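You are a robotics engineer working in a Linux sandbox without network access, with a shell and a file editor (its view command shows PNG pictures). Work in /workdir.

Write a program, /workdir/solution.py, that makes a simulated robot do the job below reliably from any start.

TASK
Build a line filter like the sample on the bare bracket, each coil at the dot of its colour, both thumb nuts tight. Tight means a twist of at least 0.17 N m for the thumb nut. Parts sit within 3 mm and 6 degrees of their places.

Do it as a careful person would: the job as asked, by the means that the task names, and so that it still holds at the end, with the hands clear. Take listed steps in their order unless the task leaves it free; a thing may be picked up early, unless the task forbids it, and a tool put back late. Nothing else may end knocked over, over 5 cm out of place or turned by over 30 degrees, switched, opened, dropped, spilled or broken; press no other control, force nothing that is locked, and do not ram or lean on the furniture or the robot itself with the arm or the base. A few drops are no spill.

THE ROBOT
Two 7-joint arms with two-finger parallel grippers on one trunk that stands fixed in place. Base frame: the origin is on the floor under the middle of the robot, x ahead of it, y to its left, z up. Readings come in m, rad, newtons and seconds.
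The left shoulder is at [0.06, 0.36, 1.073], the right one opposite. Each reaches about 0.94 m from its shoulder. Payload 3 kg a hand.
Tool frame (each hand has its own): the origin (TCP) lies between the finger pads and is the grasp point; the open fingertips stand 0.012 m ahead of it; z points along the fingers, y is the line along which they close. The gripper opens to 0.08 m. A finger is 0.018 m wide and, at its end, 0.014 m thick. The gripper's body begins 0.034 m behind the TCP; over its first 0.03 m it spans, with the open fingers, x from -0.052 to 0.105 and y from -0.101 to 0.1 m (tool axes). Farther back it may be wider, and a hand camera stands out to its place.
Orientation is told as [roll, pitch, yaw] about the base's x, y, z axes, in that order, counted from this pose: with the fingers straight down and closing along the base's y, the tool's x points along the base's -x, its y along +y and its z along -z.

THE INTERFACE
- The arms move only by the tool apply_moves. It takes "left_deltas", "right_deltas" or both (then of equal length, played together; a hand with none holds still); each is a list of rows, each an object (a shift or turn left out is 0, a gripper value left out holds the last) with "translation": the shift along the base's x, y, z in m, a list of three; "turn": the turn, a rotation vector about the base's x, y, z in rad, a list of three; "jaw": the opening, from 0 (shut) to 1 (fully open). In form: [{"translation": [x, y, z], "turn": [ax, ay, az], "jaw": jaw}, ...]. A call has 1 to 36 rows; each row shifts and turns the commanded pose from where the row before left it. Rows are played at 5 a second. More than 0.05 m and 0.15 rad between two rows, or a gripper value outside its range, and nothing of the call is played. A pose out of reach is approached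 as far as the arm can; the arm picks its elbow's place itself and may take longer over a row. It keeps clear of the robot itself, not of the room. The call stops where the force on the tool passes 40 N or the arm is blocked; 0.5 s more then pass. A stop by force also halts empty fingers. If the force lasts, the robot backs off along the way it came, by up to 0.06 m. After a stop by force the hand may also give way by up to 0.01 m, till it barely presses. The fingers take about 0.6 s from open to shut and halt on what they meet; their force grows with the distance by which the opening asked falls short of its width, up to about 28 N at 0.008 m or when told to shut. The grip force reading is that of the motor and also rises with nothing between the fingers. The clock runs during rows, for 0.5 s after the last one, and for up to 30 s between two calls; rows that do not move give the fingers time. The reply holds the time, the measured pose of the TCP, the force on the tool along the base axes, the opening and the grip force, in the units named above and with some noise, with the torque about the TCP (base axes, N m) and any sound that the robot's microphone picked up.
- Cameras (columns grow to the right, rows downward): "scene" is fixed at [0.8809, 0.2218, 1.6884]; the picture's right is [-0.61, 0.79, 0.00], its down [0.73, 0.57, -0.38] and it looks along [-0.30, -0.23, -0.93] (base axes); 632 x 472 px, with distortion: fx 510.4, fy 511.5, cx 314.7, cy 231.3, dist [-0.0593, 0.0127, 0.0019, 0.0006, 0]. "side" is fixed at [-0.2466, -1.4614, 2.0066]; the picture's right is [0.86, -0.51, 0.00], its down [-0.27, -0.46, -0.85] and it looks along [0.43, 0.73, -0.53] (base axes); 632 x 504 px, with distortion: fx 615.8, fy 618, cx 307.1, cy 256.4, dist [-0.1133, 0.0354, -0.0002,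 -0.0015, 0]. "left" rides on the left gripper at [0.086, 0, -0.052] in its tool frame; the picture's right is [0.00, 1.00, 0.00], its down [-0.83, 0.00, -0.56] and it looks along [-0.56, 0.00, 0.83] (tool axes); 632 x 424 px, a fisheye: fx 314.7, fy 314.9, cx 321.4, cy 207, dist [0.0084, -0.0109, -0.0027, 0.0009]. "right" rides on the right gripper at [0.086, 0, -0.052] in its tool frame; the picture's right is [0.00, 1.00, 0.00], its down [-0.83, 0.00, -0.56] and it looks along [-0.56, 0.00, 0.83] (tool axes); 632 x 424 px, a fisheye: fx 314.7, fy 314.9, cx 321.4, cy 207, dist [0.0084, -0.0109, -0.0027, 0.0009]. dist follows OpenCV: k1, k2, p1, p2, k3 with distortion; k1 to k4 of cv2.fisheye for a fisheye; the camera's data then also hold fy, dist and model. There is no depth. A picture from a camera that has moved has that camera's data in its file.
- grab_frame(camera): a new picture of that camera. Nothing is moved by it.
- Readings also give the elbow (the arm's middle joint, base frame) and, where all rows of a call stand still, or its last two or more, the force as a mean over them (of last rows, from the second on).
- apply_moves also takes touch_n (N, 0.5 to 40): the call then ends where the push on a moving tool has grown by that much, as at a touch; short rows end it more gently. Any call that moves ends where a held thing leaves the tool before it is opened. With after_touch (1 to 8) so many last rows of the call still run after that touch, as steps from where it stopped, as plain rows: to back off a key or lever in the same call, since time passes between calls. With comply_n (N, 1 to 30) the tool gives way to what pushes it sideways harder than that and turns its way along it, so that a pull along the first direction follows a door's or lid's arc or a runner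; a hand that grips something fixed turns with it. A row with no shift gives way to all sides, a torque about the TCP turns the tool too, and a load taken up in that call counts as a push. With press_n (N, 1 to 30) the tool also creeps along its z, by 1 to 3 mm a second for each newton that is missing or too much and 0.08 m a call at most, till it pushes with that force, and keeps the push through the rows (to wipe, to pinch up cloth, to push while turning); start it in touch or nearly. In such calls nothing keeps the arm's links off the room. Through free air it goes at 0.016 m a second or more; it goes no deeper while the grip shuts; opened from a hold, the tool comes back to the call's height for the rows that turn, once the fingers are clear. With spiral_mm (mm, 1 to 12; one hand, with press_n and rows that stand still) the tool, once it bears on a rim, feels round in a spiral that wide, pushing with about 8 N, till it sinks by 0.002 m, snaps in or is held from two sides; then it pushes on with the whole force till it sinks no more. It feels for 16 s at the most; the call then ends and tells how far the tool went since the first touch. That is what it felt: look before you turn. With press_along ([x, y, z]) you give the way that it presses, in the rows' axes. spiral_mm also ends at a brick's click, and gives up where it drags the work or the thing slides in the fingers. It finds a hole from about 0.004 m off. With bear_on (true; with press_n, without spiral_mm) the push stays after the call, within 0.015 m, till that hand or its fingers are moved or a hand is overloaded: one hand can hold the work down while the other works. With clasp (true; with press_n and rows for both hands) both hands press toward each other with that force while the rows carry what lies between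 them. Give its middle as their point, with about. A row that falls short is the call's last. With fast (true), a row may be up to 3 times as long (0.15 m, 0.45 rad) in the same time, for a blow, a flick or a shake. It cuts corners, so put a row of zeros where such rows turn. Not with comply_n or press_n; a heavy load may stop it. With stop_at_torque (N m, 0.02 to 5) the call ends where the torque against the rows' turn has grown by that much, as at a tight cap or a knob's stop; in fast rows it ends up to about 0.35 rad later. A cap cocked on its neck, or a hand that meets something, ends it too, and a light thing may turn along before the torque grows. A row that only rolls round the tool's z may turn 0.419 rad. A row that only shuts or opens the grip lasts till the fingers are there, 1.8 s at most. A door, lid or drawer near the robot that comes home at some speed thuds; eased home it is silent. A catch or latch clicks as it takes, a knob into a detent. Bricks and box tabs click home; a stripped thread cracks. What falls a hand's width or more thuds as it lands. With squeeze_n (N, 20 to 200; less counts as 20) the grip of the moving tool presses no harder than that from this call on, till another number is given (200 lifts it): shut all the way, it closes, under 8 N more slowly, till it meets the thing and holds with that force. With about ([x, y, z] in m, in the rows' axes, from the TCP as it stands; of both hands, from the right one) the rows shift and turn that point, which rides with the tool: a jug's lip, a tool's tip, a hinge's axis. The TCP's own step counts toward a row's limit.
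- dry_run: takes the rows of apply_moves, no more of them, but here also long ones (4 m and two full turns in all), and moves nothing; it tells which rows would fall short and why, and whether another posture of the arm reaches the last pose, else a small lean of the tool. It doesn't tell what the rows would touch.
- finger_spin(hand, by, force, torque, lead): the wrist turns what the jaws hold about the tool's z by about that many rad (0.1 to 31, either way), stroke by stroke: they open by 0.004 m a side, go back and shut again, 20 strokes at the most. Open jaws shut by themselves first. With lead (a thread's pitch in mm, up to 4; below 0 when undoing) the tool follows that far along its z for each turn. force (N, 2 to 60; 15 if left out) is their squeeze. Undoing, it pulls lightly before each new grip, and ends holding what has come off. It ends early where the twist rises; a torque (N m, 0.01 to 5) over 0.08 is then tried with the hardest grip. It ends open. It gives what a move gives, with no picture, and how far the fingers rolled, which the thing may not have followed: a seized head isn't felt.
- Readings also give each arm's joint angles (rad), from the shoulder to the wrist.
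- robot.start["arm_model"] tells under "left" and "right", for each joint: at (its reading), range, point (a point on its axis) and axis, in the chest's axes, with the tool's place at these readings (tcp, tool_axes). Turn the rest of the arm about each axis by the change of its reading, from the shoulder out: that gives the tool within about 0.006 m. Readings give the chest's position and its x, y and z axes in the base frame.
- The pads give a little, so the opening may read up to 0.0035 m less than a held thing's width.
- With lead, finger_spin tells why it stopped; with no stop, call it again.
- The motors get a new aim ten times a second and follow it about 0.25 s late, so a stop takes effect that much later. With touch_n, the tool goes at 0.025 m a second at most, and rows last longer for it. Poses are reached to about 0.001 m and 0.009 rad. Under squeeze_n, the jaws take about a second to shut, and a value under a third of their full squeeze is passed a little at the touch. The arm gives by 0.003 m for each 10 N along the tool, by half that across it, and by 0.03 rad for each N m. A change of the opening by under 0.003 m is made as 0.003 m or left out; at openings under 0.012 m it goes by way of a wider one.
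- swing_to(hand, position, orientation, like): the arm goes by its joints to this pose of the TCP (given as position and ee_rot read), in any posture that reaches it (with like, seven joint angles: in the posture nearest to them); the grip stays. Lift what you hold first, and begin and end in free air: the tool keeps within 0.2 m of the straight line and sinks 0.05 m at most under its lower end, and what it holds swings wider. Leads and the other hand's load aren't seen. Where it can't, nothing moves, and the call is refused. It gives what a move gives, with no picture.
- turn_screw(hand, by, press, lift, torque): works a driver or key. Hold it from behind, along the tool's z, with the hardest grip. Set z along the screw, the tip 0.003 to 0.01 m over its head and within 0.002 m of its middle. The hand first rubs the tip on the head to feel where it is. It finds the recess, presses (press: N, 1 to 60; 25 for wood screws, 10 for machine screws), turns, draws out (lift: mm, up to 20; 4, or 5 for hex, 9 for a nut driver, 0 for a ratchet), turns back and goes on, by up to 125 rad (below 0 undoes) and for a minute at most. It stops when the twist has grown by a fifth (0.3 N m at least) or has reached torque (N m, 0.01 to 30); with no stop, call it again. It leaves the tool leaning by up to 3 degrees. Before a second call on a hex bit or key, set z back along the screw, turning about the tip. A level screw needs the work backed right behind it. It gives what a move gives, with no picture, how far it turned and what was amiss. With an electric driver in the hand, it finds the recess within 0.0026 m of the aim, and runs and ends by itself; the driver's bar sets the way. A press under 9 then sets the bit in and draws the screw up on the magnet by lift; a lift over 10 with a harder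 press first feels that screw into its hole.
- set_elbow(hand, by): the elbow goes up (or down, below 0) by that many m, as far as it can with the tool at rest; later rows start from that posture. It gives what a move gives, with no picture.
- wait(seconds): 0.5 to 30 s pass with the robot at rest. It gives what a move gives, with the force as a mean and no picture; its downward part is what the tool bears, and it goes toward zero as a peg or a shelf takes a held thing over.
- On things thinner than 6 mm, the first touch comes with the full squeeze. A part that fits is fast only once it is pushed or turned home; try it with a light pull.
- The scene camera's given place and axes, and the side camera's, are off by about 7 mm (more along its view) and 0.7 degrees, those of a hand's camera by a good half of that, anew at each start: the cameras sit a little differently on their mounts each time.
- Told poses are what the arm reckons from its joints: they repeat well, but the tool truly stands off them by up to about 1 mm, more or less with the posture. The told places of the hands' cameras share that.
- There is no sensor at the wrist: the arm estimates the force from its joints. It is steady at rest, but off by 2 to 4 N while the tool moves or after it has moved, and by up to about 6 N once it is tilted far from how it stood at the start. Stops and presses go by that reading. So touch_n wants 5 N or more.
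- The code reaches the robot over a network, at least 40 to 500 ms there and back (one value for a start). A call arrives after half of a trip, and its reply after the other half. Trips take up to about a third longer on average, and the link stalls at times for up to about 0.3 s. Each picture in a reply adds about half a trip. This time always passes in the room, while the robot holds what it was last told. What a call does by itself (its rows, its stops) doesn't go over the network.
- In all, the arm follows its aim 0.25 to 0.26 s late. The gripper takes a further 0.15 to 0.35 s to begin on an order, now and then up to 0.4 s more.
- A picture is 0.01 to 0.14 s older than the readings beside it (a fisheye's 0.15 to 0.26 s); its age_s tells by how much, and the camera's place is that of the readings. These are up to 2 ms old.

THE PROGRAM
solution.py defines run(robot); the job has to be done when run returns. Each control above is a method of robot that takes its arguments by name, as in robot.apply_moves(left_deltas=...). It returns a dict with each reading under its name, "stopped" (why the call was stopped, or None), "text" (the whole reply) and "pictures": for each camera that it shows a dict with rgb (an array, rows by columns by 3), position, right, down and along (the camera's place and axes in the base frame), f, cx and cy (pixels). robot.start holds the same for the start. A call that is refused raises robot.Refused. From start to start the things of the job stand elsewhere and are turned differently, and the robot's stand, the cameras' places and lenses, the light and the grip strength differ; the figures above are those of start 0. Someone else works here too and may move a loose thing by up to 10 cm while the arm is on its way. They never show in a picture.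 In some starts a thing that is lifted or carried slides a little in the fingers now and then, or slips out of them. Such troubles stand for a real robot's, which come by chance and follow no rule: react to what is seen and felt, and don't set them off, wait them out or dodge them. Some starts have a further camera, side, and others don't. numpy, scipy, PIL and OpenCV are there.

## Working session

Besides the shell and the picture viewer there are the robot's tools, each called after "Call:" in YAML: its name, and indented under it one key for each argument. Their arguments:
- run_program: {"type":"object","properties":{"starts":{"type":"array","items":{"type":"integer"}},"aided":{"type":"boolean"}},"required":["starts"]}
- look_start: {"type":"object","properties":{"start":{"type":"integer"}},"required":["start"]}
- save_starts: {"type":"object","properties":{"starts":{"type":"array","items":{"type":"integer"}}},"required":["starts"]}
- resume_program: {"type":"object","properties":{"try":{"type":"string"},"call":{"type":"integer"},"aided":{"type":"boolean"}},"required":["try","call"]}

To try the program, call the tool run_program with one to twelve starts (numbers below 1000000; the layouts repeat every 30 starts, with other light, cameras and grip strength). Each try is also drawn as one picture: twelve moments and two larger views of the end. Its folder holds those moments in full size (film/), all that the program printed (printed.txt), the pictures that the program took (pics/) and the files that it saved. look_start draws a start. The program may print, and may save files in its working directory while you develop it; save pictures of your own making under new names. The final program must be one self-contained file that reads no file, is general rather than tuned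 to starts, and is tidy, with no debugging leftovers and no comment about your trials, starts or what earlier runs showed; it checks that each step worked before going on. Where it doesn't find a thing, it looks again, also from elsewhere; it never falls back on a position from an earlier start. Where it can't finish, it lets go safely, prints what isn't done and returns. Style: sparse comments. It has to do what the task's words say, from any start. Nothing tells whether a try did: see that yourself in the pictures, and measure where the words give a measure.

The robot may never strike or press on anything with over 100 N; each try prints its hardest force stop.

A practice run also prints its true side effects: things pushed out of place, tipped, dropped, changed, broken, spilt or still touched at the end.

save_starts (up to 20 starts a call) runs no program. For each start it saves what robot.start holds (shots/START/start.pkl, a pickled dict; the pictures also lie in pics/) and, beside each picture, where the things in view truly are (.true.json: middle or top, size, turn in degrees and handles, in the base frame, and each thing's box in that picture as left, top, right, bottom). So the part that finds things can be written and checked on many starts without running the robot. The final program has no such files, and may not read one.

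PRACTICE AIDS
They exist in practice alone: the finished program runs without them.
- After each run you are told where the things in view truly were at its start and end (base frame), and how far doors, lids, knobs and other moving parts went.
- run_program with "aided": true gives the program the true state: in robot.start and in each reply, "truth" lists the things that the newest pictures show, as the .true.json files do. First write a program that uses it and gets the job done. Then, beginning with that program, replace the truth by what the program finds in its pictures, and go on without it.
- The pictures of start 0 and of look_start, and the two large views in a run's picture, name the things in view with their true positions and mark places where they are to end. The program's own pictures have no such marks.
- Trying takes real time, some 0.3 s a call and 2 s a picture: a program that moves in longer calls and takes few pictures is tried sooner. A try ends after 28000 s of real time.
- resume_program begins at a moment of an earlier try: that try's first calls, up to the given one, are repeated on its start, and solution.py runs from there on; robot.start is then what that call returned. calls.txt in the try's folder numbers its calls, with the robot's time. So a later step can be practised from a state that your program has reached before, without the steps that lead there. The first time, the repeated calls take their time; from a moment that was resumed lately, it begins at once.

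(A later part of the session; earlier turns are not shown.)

```bash
cd /workdir/dev && cat src/10_geometry.py src/20_shapes.py src/25_things.py src/30_vision.py
```

```text
"""Builds a line filter on the bare bracket: core, coils, yoke, clamp strap, thumb nuts."""
import copy
import itertools

import cv2
import numpy as np
from numpy.linalg import inv, norm
from scipy.fft import fft2, ifft2
from scipy.ndimage import maximum_filter, maximum_filter1d
from scipy.optimize import least_squares
from scipy.spatial.transform import Rotation

MM = 1e-3
DEG = np.pi / 180
BENCH = 0.76
X, Y, Z = np.eye(3)
DOWN = np.diag([-1.0, 1.0, -1.0])


class Trouble(Exception):
    """A step did not work."""


# ---------------------------------------------------------------- poses

def pose(p=(0, 0, 0), turn=(0, 0, 0)):
    """A 4 x 4 pose from a place and a rotation matrix or vector."""
    T = np.eye(4)
    T[:3, :3] = turn if np.ndim(turn) == 2 else Rotation.from_rotvec(turn).as_matrix()
    T[:3, 3] = p
    return T


def apply(T, points):
    return np.asarray(points) @ T[:3, :3].T + T[:3, 3]


def shifted(T, by):
    return pose(by) @ T


def rotvec(R):
    return Rotation.from_matrix(R[:3, :3]).as_rotvec()


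def wrap(angle, period=2 * np.pi):
    return (angle + period / 2) % period - period / 2


def yaw_of(T):
    return np.arctan2(T[1, 0], T[0, 0])


def tool_axes(heading, lean=(0, 0, 0)):
    """Fingers down, turned by heading about the vertical and then leant over."""
    return (Rotation.from_rotvec(lean) * Rotation.from_rotvec(heading * Z)).as_matrix() @ DOWN


def heading_and_lean(T):
    axis = np.cross(-Z, T[:3, 2])
    lean = axis / max(norm(axis), 1e-9) * np.arccos(np.clip(-T[2, 2], -1, 1))
    return yaw_of(Rotation.from_rotvec(-lean).as_matrix() @ T[:3, :3] @ DOWN), lean


# ---------------------------------------------------------------- shapes (drawn in mm)

def rect(width, depth, x=0.0, y=0.0):
    return np.array([[-1, -1], [1, -1], [1, 1], [-1, 1]]) * [width / 2, depth / 2] + [x, y]


def ring(radius, x=0.0, y=0.0, corners=24):
    a = np.arange(corners) * 2 * np.pi / corners
    return np.stack([x + radius * np.cos(a), y + radius * np.sin(a)], 1)


class Shape:
    """Upright convex prisms, with points sampled along their edges and over their faces."""

    def __init__(self):
        self.solids, self.barrels = [], []
        self.edges = np.zeros((0, 6))
        self.skin = np.zeros((0, 3))
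        self.tones = np.zeros(0, str)

    def line(self, a, b, step=2.0):
        a, b = np.array(a, float), np.array(b, float)
        count = max(1, round(norm(b - a) / step))
        points = a + np.outer((np.arange(count) + 0.5) / count, b - a)
        along = np.tile((b - a) / norm(b - a), (count, 1))
        self.edges = np.vstack([self.edges, np.hstack([points * MM, along])])

    def loop(self, outline, z, step=2.0):
        for a, b in zip(outline, np.roll(outline, -1, 0)):
            self.line([*a, z], [*b, z], step)

    def solid(self, outline, z0, z1, tone=''):
        side = np.roll(outline, -1, 0) - outline
        normals = np.stack([side[:, 1], -side[:, 0], 0 * side[:, 0]], 1) / norm(side, axis=1)[:, None]
        offsets = (normals[:, :2] * outline).sum(1)
        self.solids.append((np.vstack([normals, Z, -Z]), np.r_[offsets, z1, -z0] * MM))

        def spread(lo, hi):
            return np.linspace(lo, hi, int((hi - lo) / 4) + 2)

        rim = np.vstack([a + np.outer(spread(0, norm(d))[:-1], d / norm(d)) for a, d in zip(outline, side)])
        grid = np.array(list(itertools.product(*map(spread, outline.min(0), outline.max(0)))))
        grid = grid[(grid @ normals[:, :2].T < offsets - 1).all(1)]
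        layers = [(rim, z) for z in spread(z0, z1)] + [(grid, z0), (grid, z1)]
        skin = np.vstack([np.c_[points, np.full(len(points), z)] for points, z in layers])
        self.skin = np.vstack([self.skin, skin * MM])
        self.tones = np.r_[self.tones, [tone] * len(skin)]

    def prism(self, outline, z0, z1, tone='', step=2.0):
        self.solid(outline, z0, z1, tone)
        self.loop(outline, z0, step)
        self.loop(outline, z1, step)
        for corner in outline:
            self.line([*corner, z0], [*corner, z1], step)

    def barrel(self, radius, x, z0, z1, tone=''):
        self.solid(ring(radius, x), z0, z1, tone)
        self.barrels.append(np.array([radius, x, z0, z1]) * MM)

    def outline(self, eye):
        """Edge points and directions, with the flanks of round parts as seen from eye."""
        edges = [self.edges]
        for radius, x, z0, z1 in self.barrels:
            toward = np.arctan2(eye[1], eye[0] - x)
            aside = np.arccos(min(radius / np.hypot(eye[0] - x, eye[1]), 1))
            for a in (toward - aside, toward + aside):
                edges += [[x + radius * np.cos(a), radius * np.sin(a), z, *Z]
                          for z in np.arange(z0 + 1.5 * MM, z1 - MM, 2 * MM)]
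        return np.vstack(edges)

    def hides(self, points, eye, grow=-0.08 * MM):
        hidden = np.zeros(len(points), bool)
        for normals, offsets in self.solids:
            rate = normals @ (eye - points).T
            at = (offsets[:, None] + grow - normals @ points.T) / np.where(abs(rate) < 1e-12, 1e-12, rate)
            entering = rate < -1e-12
            hidden |= np.where(entering, at, 0).max(0).clip(0) < np.where(entering, 1, at).min(0).clip(None, 1)
        return hidden


SEAT_Z = 16
STUD_X = 51.2
STUD_TOP = 99.4
LEG_X = 24
DOT_Y = -32


def bracket_shape():
    s = Shape()
    s.prism(rect(150.3, 84.2), 0, 12.8, 'board', 4)
    s.solid(rect(124, 32), 13, 15.7)
    s.loop(rect(124.2, 31.9), 15.7, 4)
    s.loop(rect(65.6, 25.5), 20.6, 4)
    for k in (-1, 1):
        s.solid(rect(69, 1.8, 0, k * 13.7), SEAT_Z, 20.5)
        s.solid(rect(1.8, 29, k * 33.8, 0), SEAT_Z, 20.5)
        s.prism(ring(5.05, 0, k * STUD_X, 6)[::-1, ::-1], 15.7, 85.5, step=5)
        s.barrel(2.5, k * STUD_X, 85.5, STUD_TOP - 1)
        s.loop(ring(1.5, k * STUD_X, 0, 8), STUD_TOP)
        s.loop(ring(6, k * LEG_X, DOT_Y, 16), 14)
    return s


def core_shape():
    s = Shape()
    s.solid(rect(62, 22), 0, 14, 'iron')
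    s.loop(rect(62.2, 22), 0)
    s.loop(rect(34, 22), 14)
    for k in (-1, 1):
        s.solid(rect(14, 22, k * LEG_X), 0, 56, 'iron')
        s.loop(rect(14.1, 22, k * 24.07), 56)
        for y in (-11, 11):
            s.line([k * 31, y, 0], [k * 31, y, 56])
            s.line([k * 17, y, 14], [k * 17, y, 56])
    return s


def coil_shape(colour):
    s = Shape()
    s.solid(rect(30, 38), 7, 33, colour)
    s.solid(rect(30, 38), 1.5, 38.5)
    for z0, z1, face in ((0, 1.5, 0), (38.5, 40, 40)):
        s.solid(rect(32, 40), z0, z1)
        s.loop(rect(15, 23), face, 1.2)
        for k in (-1, 1):
            s.line([k * 16.1, -17, face], [k * 16.1, 17, face])
            s.line([-13, k * 20.1, face], [13, k * 20.1, face])
    return s


def yoke_shape():
    s = Shape()
    s.prism(rect(62.25, 22), 0, 14, 'iron')
    return s


def strap_shape():
    s = Shape()
    s.solid(rect(122, 29), 6, 9, 'steel')
    s.loop(rect(122.35, 29), 9, 3)
    for k in (-1, 1):
        s.solid(rect(72, 2, 0, k * 13.5), 0, 6, 'steel')
        s.line([-36, k * 14.5, 0], [36, k * 14.5, 0], 4)
        s.loop(ring(3.3, k * STUD_X, 0, 20), 9)
    return s


def nut_shape():
    s = Shape()
    s.barrel(12.1, 0, 4.2, 13, 'brass')
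    s.solid(ring(6), 0, 4.2, 'brass')
    s.loop(ring(12.2, corners=36), 4.2)
    s.loop(ring(12.2, corners=36), 13)
    s.loop(ring(2.8, corners=16), 13)
    return s


def finger_shape(gap):
    s = Shape()
    for k in (-1, 1):
        s.solid(rect(20, 15, 0, k * (gap / MM / 2 + 7.5)), -7, 11)
        s.solid(rect(22, 27, 0, k * (gap / MM / 2 + 13.5)), -37, -7)
    return s


def pad_shape(gap):
    """The sharp edges of the black finger pads."""
    s = Shape()
    for k in (-1, 1):
        y = k * gap / MM / 2
        s.line([9, y + k * 9.52, -3.4], [9, y + k * 9.52, 7.3], 1)
        s.line([7, y + k * 9.0, -5.4], [-7, y + k * 9.0, -5.4], 1.4)
        s.line([-9, y + k * 7.5, -5.6], [-9, y + k * 3.5, -5.6], 0.8)
        s.line([9, y + k * 7.5, 9.4], [9, y + k * 3.5, 9.4], 0.8)
    return s


def sample_shape():
    s = bracket_shape()
    s.solid(rect(62, 22), SEAT_Z, 86)
    for x in (-LEG_X, LEG_X):
        s.solid(rect(32, 40, x), 30, 70)
    s.solid(rect(122, 29), 86, 89)
    s.loop(rect(80, 29), 89, 4)
    for x in (-STUD_X, STUD_X):
        s.barrel(12, x, 93.5, 102, 'brass')
        s.loop(ring(12, x), 102)
    s.solid(rect(82, 14, 0, 31), 14, 135)
    return s


class Thing:
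    """A shape with its pose, and the ways to grip it as (point, closing direction, width) in mm."""

    def __init__(self, name, shape, grips=()):
        self.name, self.shape = name, shape
        self.grips = [(np.array(p) * MM, np.array(axis, float), width * MM) for p, axis, width in grips]
        self.round = 'nut' in name
        self.T = None

    def cloud(self, T=None):
        return apply(self.T if T is None else T, self.shape.skin)


def make_things():
    coil_grips = [((0, 0, 40), Y, 40), ((0, 0, 40), X, 32)]
    nut_grips = [((0, 0, 16), (np.cos(a), np.sin(a), 0), 24) for a in np.arange(0, 180, 15) * DEG]
    things = [
        Thing('sample', sample_shape()),
        Thing('bracket', bracket_shape()),
        Thing('core', core_shape(), [((-22.5, 0, 53), Y, 22), ((22.5, 0, 53), Y, 22), ((0, 0, 50), X, 62)]),
        Thing('red coil', coil_shape('red'), coil_grips),
        Thing('green coil', coil_shape('green'), coil_grips),
        Thing('yoke', yoke_shape(), [((x, 0, 14), Y, 22) for x in (0, -18, 18)] + [((0, 0, 14), X, 62)]),
        Thing('strap', strap_shape(), [((x, 0, 13), Y, 29) for x in (0, -26, 26)]),
        Thing('first nut', nut_shape(), nut_grips),
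        Thing('second nut', nut_shape(), nut_grips)]
    return {thing.name: thing for thing in things}


# ---------------------------------------------------------------- pictures

CAMERA = pose([0.0863, 0, -0.052], Rotation.from_euler('ZYX', [np.pi / 2, 0, -0.5967]).as_matrix())


class View:
    """A fisheye picture from a hand, with that hand's pose and opening."""

    def __init__(self, picture, tcp, gap, mount):
        self.rgb = picture['rgb']
        self.focal = np.array([picture['f'], picture['fy']])
        self.centre = np.array([picture['cx'], picture['cy']])
        self.lens = np.r_[picture['dist'][::-1], 1]
        axes = np.array([picture['right'], picture['down'], picture['along']]).T
        self.tool = pose(tcp, Rotation.from_matrix(axes).as_matrix() @ CAMERA[:3, :3].T)
        middle = self.rgb[40:300:4, 140:500:4].reshape(-1, 3)
        self.white = np.median(middle[middle[:, 1] >= np.median(middle[:, 1])], 0)
        self.gap = gap
        self.fingers = finger_shape(gap)
        self.fields = {}
        self.set_mount(mount)

    def set_mount(self, mount):
        camera = self.tool @ CAMERA @ pose(mount[:3], mount[3:6])
        self.eye, self.axes = camera[:3, 3], camera[:3, :3]

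    def project(self, points):
        q = (points - self.eye) @ self.axes
        r = np.hypot(q[..., 0], q[..., 1]) + 1e-12
        angle = np.arctan2(r, q[..., 2])
        bent = angle * np.polyval(self.lens, np.minimum(angle * angle, 2.2))
        return q[..., :2] * (bent / r)[..., None] * self.focal + self.centre

    def on_level(self, pixels, z):
        d = (pixels - self.centre) / self.focal
        angle = r = norm(d, axis=-1) + 1e-12
        for _ in range(4):
            angle = r / np.polyval(self.lens, angle * angle)
        ray = np.c_[d * (np.sin(angle) / r)[:, None], np.cos(angle)] @ self.axes.T
        return self.eye + ray * ((z - self.eye[2]) / ray[:, 2])[:, None]

    def inside(self, pixels):
        u, v = pixels[..., 0], pixels[..., 1]
        rows, columns = self.rgb.shape[:2]
        return ((u > 4) & (u < columns - 5) & (v > 4) & (v < rows - 40)
                & (norm(pixels - self.centre, axis=-1) < 310))

    def sees(self, points, others=()):
        """Which points are in the picture and not behind the fingers or other things."""
        seen = self.inside(self.project(points))
        for shape, T in [(self.fingers, self.tool), *others]:
            back = inv(T)
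            seen[seen] = ~shape.hides(apply(back, points[seen]), apply(back, self.eye), 0.2 * MM)
        return seen

    def finger_mask(self, pixels):
        mask = np.zeros(self.rgb.shape[:2], np.uint8)
        for u, v in self.project(apply(self.tool, self.fingers.skin)):
            cv2.circle(mask, (int(u), int(v)), 12, 1, -1)
        return sample(mask, pixels, cv2.INTER_NEAREST) > 0

    def colours(self, points):
        """The colours at these points, relative to the bench's."""
        u, v = np.rint(self.project(points)).astype(int).T
        return self.rgb[v, u] / self.white

    def edges(self, shape, T, others=()):
        """The edge points of a shape in view, with their pixels and their directions there."""
        eye = apply(inv(T), self.eye)
        edges = shape.outline(eye)
        edges = edges[~shape.hides(edges[:, :3], eye)]
        edges = edges[self.sees(apply(T, edges[:, :3]), others)]
        points = apply(T, edges[:, :3])
        pixels = self.project(points)
        along = self.project(points + 0.1 * MM * edges[:, 3:] @ T[:3, :3].T) - pixels
        return points, pixels, along / (norm(along, axis=1)[:, None] + 1e-12)

    def field(self, blur):
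        if blur not in self.fields:
            self.fields[blur] = cv2.GaussianBlur(edge_field(self.rgb), (0, 0), blur)
        return self.fields[blur]

    def support(self, pixels, along, blur):
        """How strongly the picture shows an edge of that direction at each pixel."""
        field = self.field(blur)
        u = np.rint(pixels[..., 0]).astype(int).clip(0, field.shape[1] - 1)
        v = np.rint(pixels[..., 1]).astype(int).clip(0, field.shape[0] - 1)
        found = field[v, u]
        return (found[..., 0] * (along[:, 1] ** 2 - along[:, 0] ** 2)
                - found[..., 1] * 2 * along[:, 0] * along[:, 1])

    def nearest_edges(self, pixels, along, within):
        """For each pixel: the normal, the offset of the picture's edge along it, a weight, the bright side."""
        normal = np.stack([-along[:, 1], along[:, 0]], 1)
        steps = np.arange(-np.ceil(2.5 * within) - 1, np.ceil(2.5 * within) + 1.1, 0.5)
        light = cv2.GaussianBlur(self.rgb.astype(np.float32) ** 2, (0, 0), 0.6)
        profile = sum(sample(light, pixels[:, None] + k * along[:, None] + steps[:, None] * normal[:, None])
                      for k in (-1.2, 0, 1.2)) / 3
        slope = (profile[:, 2:] - profile[:, :-2]) / (2 * np.sqrt(abs(profile).mean(1, keepdims=True) + 100))
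        rise = norm(slope, axis=2)
        low, mid, high = rise[:, :-2], rise[:, 1:-1], rise[:, 2:]
        merit = ((mid > low) & (mid >= high)) * np.sqrt(mid) * np.exp(-0.5 * (steps[2:-2] / within) ** 2)
        best = np.arange(len(pixels)), merit.argmax(1)
        low, mid, high = low[best], mid[best], high[best]
        offset = steps[2:-2][best[1]] + 0.5 * np.clip((low - high) / (2 * (low + high - 2 * mid) - 1e-9), -1, 1)
        weight = np.clip((mid - 3) / 15, 0, 1) * (merit.max(1) > 0)
        return normal, offset, weight, np.sign(slope[:, 1:-1][best].sum(1))


def sample(image, pixels, how=cv2.INTER_CUBIC):
    return cv2.remap(image, pixels.astype(np.float32), None, how, borderMode=cv2.BORDER_REPLICATE)


def edge_field(rgb):
    """Edge strength from 0 to 1, as a vector at twice the angle of the gradient."""
    image = cv2.GaussianBlur(np.log(rgb.astype(np.float32) + 60), (0, 0), 0.8)
    gx, gy = (cv2.Sobel(image, -1, k, 1 - k, scale=1 / 8) for k in (1, 0))
    xx, yy, xy = (gx * gx).sum(2), (gy * gy).sum(2), (gx * gy).sum(2)
    return np.dstack([xx - yy, 2 * xy]) / (xx + yy + 0.035 ** 2)[..., None]


def edge_score(views, shape, T, others=()):
    """Mean support for the shape's edges at this pose, and how many edge points were in view."""
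    found = np.concatenate([view.support(*view.edges(shape, T, others)[1:], 0.6) for view in views])
    return (float(found.mean()) if len(found) else 0.0), len(found)


def pixel_rates(view, points, pixels, frame):
    """Pixel shifts for the three shifts and three turns of the frame."""
    axes = frame[:3, :3].T
    moves = [np.broadcast_to(a, points.shape) for a in axes] + [np.cross(a, points - frame[:3, 3]) for a in axes]
    return np.stack([(view.project(points + 1e-5 * m) - pixels) / 1e-5 for m in moves], 2)


def nudged(T, frame, by):
    return frame @ pose(by[:3], by[3:]) @ inv(frame) @ T


def search(views, shape, T, frame, span, others=()):
    """The pose with the best edge support within span (three shifts, three turns of the frame)."""
    span = np.array(span, float)
    for _ in range(5):
        seen = [(view, *view.edges(shape, T, others)) for view in views]
        seen = [(view, pixels, along, pixel_rates(view, points, pixels, frame))
                for view, points, pixels, along in seen if len(points)]
        if not seen:
            break
        speed = np.sqrt((np.concatenate([s[3] for s in seen]) ** 2).sum(1).mean(0)) + 1e-9
        stride = max(1.0, (speed * span).max() / 8)
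        counts = np.ceil(speed * span / stride).astype(int)
        trials = np.array(list(itertools.product(*[np.arange(-n, n + 1) for n in counts]))) * span / counts.clip(1)
        blur = max(1.0, round(0.7 * stride))
        score = sum(view.support(pixels + np.einsum('nuk,tk->tnu', rates, trials, optimize=True), along, blur).sum(1)
                    for view, pixels, along, rates in seen)
        best = trials[score.argmax()]
        T = nudged(T, frame, best)
        frame = shifted(frame, frame[:3, :3] @ best[:3])
        if stride <= 1:
            break
        span = np.minimum(span, 2.5 * stride / speed) * 0.9
    return T


def refine(views, shape, T, frame, spread, others=()):
    """Least-squares fit to the pictures' edges; spread is how far the pose may be off along the frame's axes."""
    spread = np.r_[spread, 0.25]
    x = np.zeros(7)
    for within in (2.0, 1.4, 1.0, 1.0):
        rates, offsets, weights = [], [], []
        for view in views:
            points, pixels, along = view.edges(shape, nudged(T, frame, (x * spread)[:6]), others)
            if len(points):
                normal, offset, weight, bright = view.nearest_edges(pixels, along, within)
                moves = np.einsum('nu,nuk->nk', normal, pixel_rates(view, points, pixels, frame))
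                rates.append(np.c_[moves, bright] * spread)
                offsets.append(offset - bright * x[6] * spread[6])
                weights.append(weight)
        if not rates:
            break
        rates, offsets, weights = np.vstack(rates), np.hstack(offsets), np.hstack(weights)
        step = np.zeros(7)
        for _ in range(8):
            w = weights / (1 + ((offsets - rates @ step) / (0.7 * within)) ** 2) ** 2
            step = np.linalg.solve(rates.T @ (rates * w[:, None]) + np.eye(7), rates.T @ (w * offsets) - x)
        x += step
    return nudged(T, frame, (x * spread)[:6])


# ---------------------------------------------------------------- the camera's place on its hand

def level_grid(corner, size, step, z):
    x, y = (c + step * np.arange(int(s / step)) for c, s in zip(corner, size))
    return np.stack([*np.meshgrid(x, y, indexing='ij'), np.full((len(x), len(y)), z)], -1)


def bench_matches(views, middle, step, slack):
    """Pixel pairs that show the same spot of the bench's grain, for each pair of views."""
    grid = level_grid(np.subtract(middle, 0.19), (0.38, 0.38), step, BENCH)
    half, maps = round(0.013 / step), []
    for view in views:
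        pixels = view.project(grid)
        grey = sample(view.rgb.astype(np.float32).mean(2), pixels)
        usable = view.inside(pixels) & (pixels[..., 1] < 295)
        usable &= (grey > 0.6 * np.percentile(grey[usable], 75)) & (grey < 253)
        grey = np.log(np.maximum(grey, 5))
        maps.append((cv2.GaussianBlur(grey, (0, 0), 1) - cv2.GaussianBlur(grey, (0, 0), 5),
                     cv2.erode(usable.astype(np.uint8), np.ones((2 * half + 5,) * 2))))
    pairs, wide = [], half + slack
    for a, b in itertools.combinations(range(len(views)), 2):
        here, there = [], []
        for i, j in itertools.product(range(wide, len(grid) - wide, half + 2), repeat=2):
            if not (maps[a][1][i, j] and maps[b][1][i, j]):
                continue
            r = cv2.matchTemplate(maps[b][0][i - wide:i + wide + 1, j - wide:j + wide + 1],
                                  maps[a][0][i - half:i + half + 1, j - half:j + half + 1], cv2.TM_CCOEFF_NORMED)
            _, peak, _, (n, m) = cv2.minMaxLoc(r)
            if peak > 0.55 and 0 < min(m, n) and max(m, n) < 2 * slack:
                fine = [(lo - hi) / (2 * (lo + hi - 2 * peak) - 1e-9)
                        for lo, hi in ((r[m - 1, n], r[m + 1, n]), (r[m, n - 1], r[m, n + 1]))]
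                here.append(grid[i, j])
                there.append(grid[i, j] + step * np.array([m + fine[0] - slack, n + fine[1] - slack, 0]))
        if len(here) > 5:
            pairs.append((views[a], views[a].project(np.array(here)), views[b], views[b].project(np.array(there))))
    return pairs


def calibrate(views, portrait, middle):
    """The mount's error and the bench's height, from the bench's grain and the pads in portrait."""
    def misfit(x, pairs, pads=None):
        for view in (*views, portrait):
            view.set_mount(x)
        errors = [x / [0.01, 0.01, 0.01, 0.02, 0.02, 0.02, 0.002]]
        for a, here, b, there in pairs:
            apart = a.on_level(here, BENCH + x[6]) - b.on_level(there, BENCH + x[6])
            errors.append(apart[:, :2].ravel() / MM * min(1, np.sqrt(8 / len(here))))
        if pads:
            points, found, normal, weight = pads
            errors.append(((portrait.project(points) - found) * normal).sum(1) * weight * 1.5)
        return np.concatenate(errors)

    def solve(x, *args):
        x = least_squares(misfit, x, loss='cauchy', f_scale=0.5, x_scale=MM, args=args).x
        misfit(x, *args)
        return x

    x = solve(np.zeros(7), bench_matches(views, middle, 1.0 * MM, 26))
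    pairs = bench_matches(views, middle, 0.7 * MM, 10)
    shape = pad_shape(portrait.gap)
    portrait.fingers = Shape()
    guess = search([portrait], shape, portrait.tool, pose(portrait.tool[:3, 3], portrait.axes),
                   [6 * MM, 6 * MM, 12 * MM, 0, 0, 0])
    x[:3] -= (guess - portrait.tool)[:3, 3] @ portrait.axes
    misfit(x, pairs)
    for within in (2.5, 1.5, 1.0):
        points, pixels, along = portrait.edges(shape, portrait.tool)
        normal, offset, weight, _ = portrait.nearest_edges(pixels, along, within)
        x = solve(x, pairs, (points, pixels + normal * offset[:, None], normal, weight))
    good = len(pairs) >= 2 and edge_score([portrait], shape, portrait.tool)[0] > 0.5
    return x[:6], BENCH + x[6], good
```

```bash
cd /workdir/dev && cat src/35_finding.py src/40_hand.py src/50_plan.py
```

```text
# ---------------------------------------------------------------- finding things

def looks_like(tone, colours):
    """Which colours, relative to the bench's own, fit the tone."""
    r, g, b = colours.T
    return {'red': (r > 1.4 * g) & (b > 0.75 * g), 'green': (g > 1.25 * r) & (g > 0.9 * b),
            'iron': (g < 0.72) & (r < 1.4 * g) & (r > 0.8 * g) & (b < 1.35 * g),
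            'board': (g < 0.8) & (r > 1.08 * g), 'brass': (b < 0.8 * r) & (r < 1.8 * g) & (r > 0.3),
            'steel': (g > 0.3) & (r < 1.25 * g) & (b > 0.85 * g),
            'bench': (g > 0.55) & (r < 1.25 * g) & (r > 0.85 * g) & (abs(b - 0.95 * g) < 0.25 * g)}[tone]


def tone_score(views, shape, T, others=()):
    """The share of the shape's coloured faces that shows its colour."""
    shares = []
    for tone in set(shape.tones) - {''}:
        points, fits = shape.skin[shape.tones == tone], []
        for view in views:
            front = apply(T, points[~shape.hides(points, apply(inv(T), view.eye))])
            fits += [looks_like(tone, view.colours(front[view.sees(front, others)]))]
        shares.append(np.concatenate(fits).sum() / (sum(map(len, fits)) + 1))
    return np.mean(shares)


class Overview:
    """Views of the whole bench, laid flat at any height and searched for outlines."""
    CORNER, SIZE, STEP = (0.46, -0.42), (0.54, 1.0), 2 * MM

    def __init__(self, groups):
        self.groups = groups
        self.views = [view for group in groups for view in group]
        self.grid = level_grid(self.CORNER, self.SIZE, self.STEP, BENCH)
        self.spectra = {}

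    def spectrum(self, level):
        if level not in self.spectra:
            fine = level_grid(np.subtract(self.CORNER, self.STEP / 4), self.SIZE, self.STEP / 2, BENCH + level * MM)
            total, weight = 0, 0.5
            for view in self.views:
                pixels = view.project(fine)
                seen = view.inside(pixels) & ~view.finger_mask(pixels) & (norm(fine - view.eye, axis=2) < 0.48)
                total = total + edge_field(sample(view.rgb, pixels, cv2.INTER_LINEAR)) * seen[..., None]
                weight = weight + seen
            field = cv2.GaussianBlur(np.float32(total / weight[..., None]), (0, 0), 1)
            field = cv2.resize(field, self.grid.shape[1::-1], interpolation=cv2.INTER_AREA)
            self.spectra[level] = fft2(field[..., 0] + 1j * field[..., 1])
        return self.spectra[level]

    def candidates(self, shape, rest, period, count):
        """Poses of the shape, lying as in rest, at which its upper edges match best."""
        points, along = apply(rest, shape.edges[:, :3]), shape.edges[:, 3:] @ rest[:3, :3].T
        upper = ~shape.hides(apply(inv(rest), points + 0.8 * MM * Z), apply(inv(rest), 50 * Z), 0.5 * MM)
        upper &= abs(along[:, 2]) < 0.1
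        points, along = points[upper], along[upper]
        levels = np.rint(points[:, 2] / (3 * MM)) * 3
        best, best_yaw = np.zeros((2, *self.grid.shape[:2]))
        for yaw in np.arange(0, period, 1.4 * self.STEP / norm(points[:, :2], axis=1).max()):
            spots = (points[:, 0] + 1j * points[:, 1]) * np.exp(1j * yaw) / self.STEP
            facing = ((along[:, 0] - 1j * along[:, 1]) * np.exp(-1j * yaw)) ** 2
            total = 0
            for level in set(levels):
                here, stamp = levels == level, np.zeros(best.shape, np.complex64)
                np.add.at(stamp, (np.rint(spots.real[here]).astype(int), np.rint(spots.imag[here]).astype(int)), facing[here])
                total = total + self.spectrum(level) * fft2(stamp).conj()
            score = ifft2(total).real
            best_yaw[score > best] = yaw
            best = np.maximum(best, score)
        peaks = np.argwhere((best == maximum_filter(best, 11)) & (best > 0))
        peaks = peaks[np.argsort(-best[tuple(peaks.T)])[:count]]
        return [pose(self.grid[i, j], best_yaw[i, j] * Z) @ rest for i, j in peaks]

    def nearest_views(self, T):
        return min(self.groups, key=lambda group: np.mean([norm(v.eye - T[:3, 3]) for v in group]))

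    def confirm(self, thing, T, others):
        """Fits the thing near T; returns how sure that is, and the pose."""
        views, turn = self.nearest_views(T), 0.06 * (not thing.round)
        T = search(views, thing.shape, T, pose(T[:3, 3]), [3 * MM, 3 * MM, 0, 0, 0, turn], others)
        T = refine(views, thing.shape, T, pose(T[:3, 3]), [2 * MM, 2 * MM, 0.3 * MM, 1e-4, 1e-4, 0.03], others)
        score, count = edge_score(views, thing.shape, T, others)
        return score * min(1, count / 60), tone_score(views, thing.shape, T, others), T


# ---------------------------------------------------------------- the hands

OPEN = 0.08
ARM_LENGTH = 0.719


def box_skin(*spans):
    """Points on the faces of a box given by its three spans in mm."""
    grid = np.stack(np.meshgrid(*[np.linspace(a, b, int((b - a) / 6) + 2) for a, b in spans]), -1).reshape(-1, 3)
    return grid[((grid == grid.min(0)) | (grid == grid.max(0))).any(1)] * MM


PAD = box_skin((-9, 9), (0, 14), (-7, 12))
SHANK = np.vstack([box_skin((-10.5, 10.5), (6, 21), (-16, -7)), box_skin((-10.5, 10.5), (6, 27), (-36, -16))])
HOUSING = np.vstack([box_skin((-24, 24), (-102, 102), (-70, -34)), box_skin((-53, 32), (-19, 19), (-85, -45)),
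                     box_skin((24, 80), (-9, 9), (-90, -62)), box_skin((72, 107), (-18, 18), (-85, -49)),
                     box_skin((-55, 55), (-55, 55), (-135, -105))])
FOREARM = np.array([(x, y, -70 * np.sqrt(1 - (y / 110) ** 2 - (min(x, 0) / 110) ** 2))
                    for x in range(-48, 200, 8) for y in range(-96, 97, 8)]) * MM


def pads(gap):
    return np.vstack([(PAD + gap / 2 * Y) * [1, k, 1] for k in (-1, 1)])


class Hand:
    def __init__(self, robot, side):
        self.robot, self.side = robot, side
        self.sign = 1 if side == 'left' else -1
        self.shoulder = np.add(robot.start['chest position'], robot.start['arm_model'][side]['point'][0])
        self.rest = pose([0.42, 0.5 * self.sign, 1.0], DOWN)
        self.mount, self.bench = np.zeros(6), BENCH
        self.aim = None
        self.load = self.held = None
        self.read(robot.start)

    def read(self, reply):
        turn = Rotation.from_euler('xyz', reply[self.side + '_ee_rot']).as_matrix() @ DOWN
        self.T = pose(reply[self.side + '_position'], turn)
        self.gap = reply[self.side + '_finger_gap']
        self.force = np.array(reply[self.side + '_ft_force'])
        if self.aim is None or reply['stopped'] or not self.is_at(self.aim, 2.5 * MM, 0.02):
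            self.aim = self.T
        return reply

    def is_at(self, T, near=3 * MM, angle=0.03):
        return norm(self.T[:3, 3] - T[:3, 3]) < near and norm(rotvec(self.T @ inv(T))) < angle

    def wrist_middle(self, T):
        """The heading at which the last joint stands in the middle of its range."""
        reach = T[:3, 3] - 0.207 * T[:3, 2] - self.shoulder
        return np.arctan2(reach[1], reach[0]) - self.sign * np.pi / 4

    def wrist(self, T):
        """Where the forearm ends."""
        point = T[:3, 3] - 0.207 * T[:3, 2]
        inward = np.cross(T[:3, 2], np.cross(self.shoulder - point, T[:3, 2]))
        return point + 0.088 * inward / norm(inward)

    def spare(self, T):
        """How much arm length (m) and wrist turn (rad) is left over at this pose."""
        return (ARM_LENGTH - norm(self.wrist(T) - self.shoulder),
                2.86 - abs(wrap(heading_and_lean(T)[0] - self.wrist_middle(T))))

    def reaches(self, T):
        length, turn = self.spare(T)
        return length > 4 * MM and turn > 0.25

    def hull(self, T, gap):
        """Points on the gripper and the forearm, all but the pads lowered by a margin."""
        shanks = [(SHANK + gap / 2 * Y) * [1, k, 1] for k in (-1, 1)]
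        wrist = self.wrist(T)
        along = (self.shoulder - wrist) / norm(self.shoulder - wrist)
        forearm = wrist + FOREARM @ [along, np.cross(Z, along), Z]
        rest = np.vstack([apply(T, np.vstack([*shanks, HOUSING])), forearm])
        return np.vstack([apply(T, pads(gap)), rest - 2.5 * MM * Z])

    def between(self, start, end, stride=0.04):
        """Poses from start to end that turn the wrist the way its range allows."""
        (h0, lean0), (h1, lean1) = heading_and_lean(start), heading_and_lean(end)
        if abs(wrap(h1 - h0)) < 0.2:
            h1 = h0 + wrap(h1 - h0)
        else:
            h0, h1 = (m + wrap(h - m) for h, m in ((h0, self.wrist_middle(start)), (h1, self.wrist_middle(end))))
        way = end[:3, 3] - start[:3, 3]
        count = int(max(norm(way) / stride, (abs(h1 - h0) + norm(lean1 - lean0)) / 0.14)) + 1
        return [pose(start[:3, 3] + t * way, tool_axes(h0 + t * (h1 - h0), lean0 + t * (lean1 - lean0)))
                for t in np.arange(1, count + 1) / count]

    def play(self, rows, **options):
        """Plays the rows; returns why they were stopped, or None."""
        for first in range(0, len(rows), 36):
            reply = self.robot.apply_moves(**{self.side + '_deltas': rows[first:first + 36]}, **options)
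            if reply['stopped']:
                break
        self.read(reply)
        if self.load and self.gap < 6 * MM:
            raise Trouble(f'the {self.load.name} slipped out of the fingers')
        return reply['stopped']

    def move(self, *stations, stride=0.04, jaw=None, **options):
        poses = [T for a, b in zip([self.aim, *stations], stations) for T in self.between(a, b, stride)]
        rows = [{'translation': (b - a)[:3, 3].tolist(), 'turn': rotvec(b @ inv(a)).tolist()}
                for a, b in zip([self.aim, *poses], poses)]
        if jaw is not None:
            rows[0]['jaw'] = min(jaw / OPEN, 1.0)
        self.aim = poses[-1]
        return self.play(rows, **options)

    def go(self, *stations, **options):
        if self.move(*stations, **options) or not self.is_at(stations[-1], 5 * MM, 0.05):
            raise Trouble(f'the {self.side} hand did not get through')

    def set_jaw(self, gap):
        self.play([{'jaw': min(gap / OPEN, 1.0)}])

    def settle(self, T, points, near):
        """Nudges the hand until points that ride with it (tool frame) lie level within near of where T has them."""
        for attempt in range(6):
            errors = apply(T, points) - apply(self.T, points)
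            if norm(errors[:, :2], axis=1).max() < near * (1 + attempt / 5):
                break
            turn = rotvec(T @ inv(self.T))
            turn *= 0.7 * (abs(turn) > [0.007, 0.007, 0.003])
            shift = 0.7 * errors.mean(0) - np.cross(turn, self.T[:3, :3] @ np.mean(points, 0))
            aim = pose(self.aim[:3, 3] + shift, Rotation.from_rotvec(turn).as_matrix() @ self.aim[:3, :3])
            self.move(shifted(aim, 2 * MM * Z), aim)

    def look(self):
        self.read(self.robot.wait(seconds=0.5))
        picture = self.robot.grab_frame(camera=self.side)['pictures'][self.side]
        return View(picture, self.T[:3, 3], self.gap, self.mount)


def camera_on(target, distance, heading, pitch):
    """The tool pose that has the target in the middle of the picture."""
    camera = pose(turn=tool_axes(heading, pitch * np.array([-np.sin(heading), np.cos(heading), 0]))) @ CAMERA
    return pose(np.array(target) - distance * camera[:3, 2], camera[:3, :3]) @ inv(CAMERA)


# ---------------------------------------------------------------- choosing a grip

class Room:
    """How high things stand on the bench, with their outlines widened by a tight, a fair and a wide margin."""
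    CORNER, CELL, CELLS = np.array([0.4, -0.6]), 1.5 * MM, np.array([480, 880])

    def __init__(self, clouds):
        points = np.vstack([np.zeros((0, 3)), *clouds])
        heights = np.full(self.CELLS, BENCH, np.float32)
        np.maximum.at(heights, self.cell(points), points[:, 2])
        self.heights = np.dstack([cv2.dilate(heights, cv2.getStructuringElement(cv2.MORPH_ELLIPSE, (n, n)))
                                  for n in (5, 11, 19)])

    def cell(self, points):
        return tuple(np.rint((points[:, :2] - self.CORNER) / self.CELL).astype(int).clip(0, self.CELLS - 1).T)

    def headroom(self, points):
        """How far the points could sink, for each of the three margins."""
        return (points[:, 2:] - self.heights[self.cell(points)]).min(0)

    def cost(self, hand, T, gap):
        """How cramped or stretched the hand is at T; infinite where it does not fit."""
        if not (hand.reaches(T) and hand.reaches(shifted(T, 0.04 * Z))):
            return np.inf
        tight, fair, wide = self.headroom(hand.hull(T, gap)) < 0.9 * MM
        length, turn = hand.spare(T)
        return np.inf if tight else fair + 0.4 * wide + max(0, 1 - length / 0.03) + max(0, 1 - turn / 0.8)


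class Grip:
    """A hand's hold on a thing: the tool's pose in the thing's frame."""

    def __init__(self, hand, tool, width, cost):
        self.hand, self.tool, self.width, self.cost = hand, tool, width, cost
        self.opening = min(width + 12 * MM, OPEN)
        self.release = min(width + 7 * MM, OPEN)


def pick_grips(thing, T, hands, room, leans=range(-45, 46, 5)):
    """The grips that can take the thing from pose T, best first."""
    grips, itself = [], Room([thing.cloud(T)])
    for (point, axis, width), side, lean in itertools.product(thing.grips, (1, -1), leans):
        closing = side * T[:3, :3] @ axis
        if abs(closing[2]) > 0.2:
            continue
        tool = pose(apply(T, point), tool_axes(np.arctan2(-closing[0], closing[1]), lean * DEG * closing))
        tool[2, 3] += max(0, BENCH + 1.5 * MM - apply(tool, pads(width))[:, 2].min())
        for hand in hands:
            grip = Grip(hand, inv(T) @ tool, width, abs(lean) / 10 + norm(point[:2]) / 0.03)
            grip.cost += room.cost(hand, tool, grip.opening)
            if np.isfinite(grip.cost) and itself.headroom(hand.hull(tool, grip.opening))[0] > 0:
                grips.append(grip)
    return sorted(grips, key=lambda grip: grip.cost)


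def best_transfer(grips, goals, room):
    """The cost, grip and goal of the best way to set a thing down at one of the goals."""
    best = (np.inf, None, None)
    for grip in grips:
        if grip.cost >= best[0]:
            break
        for goal in goals:
            cost = grip.cost + room.cost(grip.hand, goal @ grip.tool, grip.release)
            if cost < best[0]:
                best = (cost, grip, goal)
    return best
```

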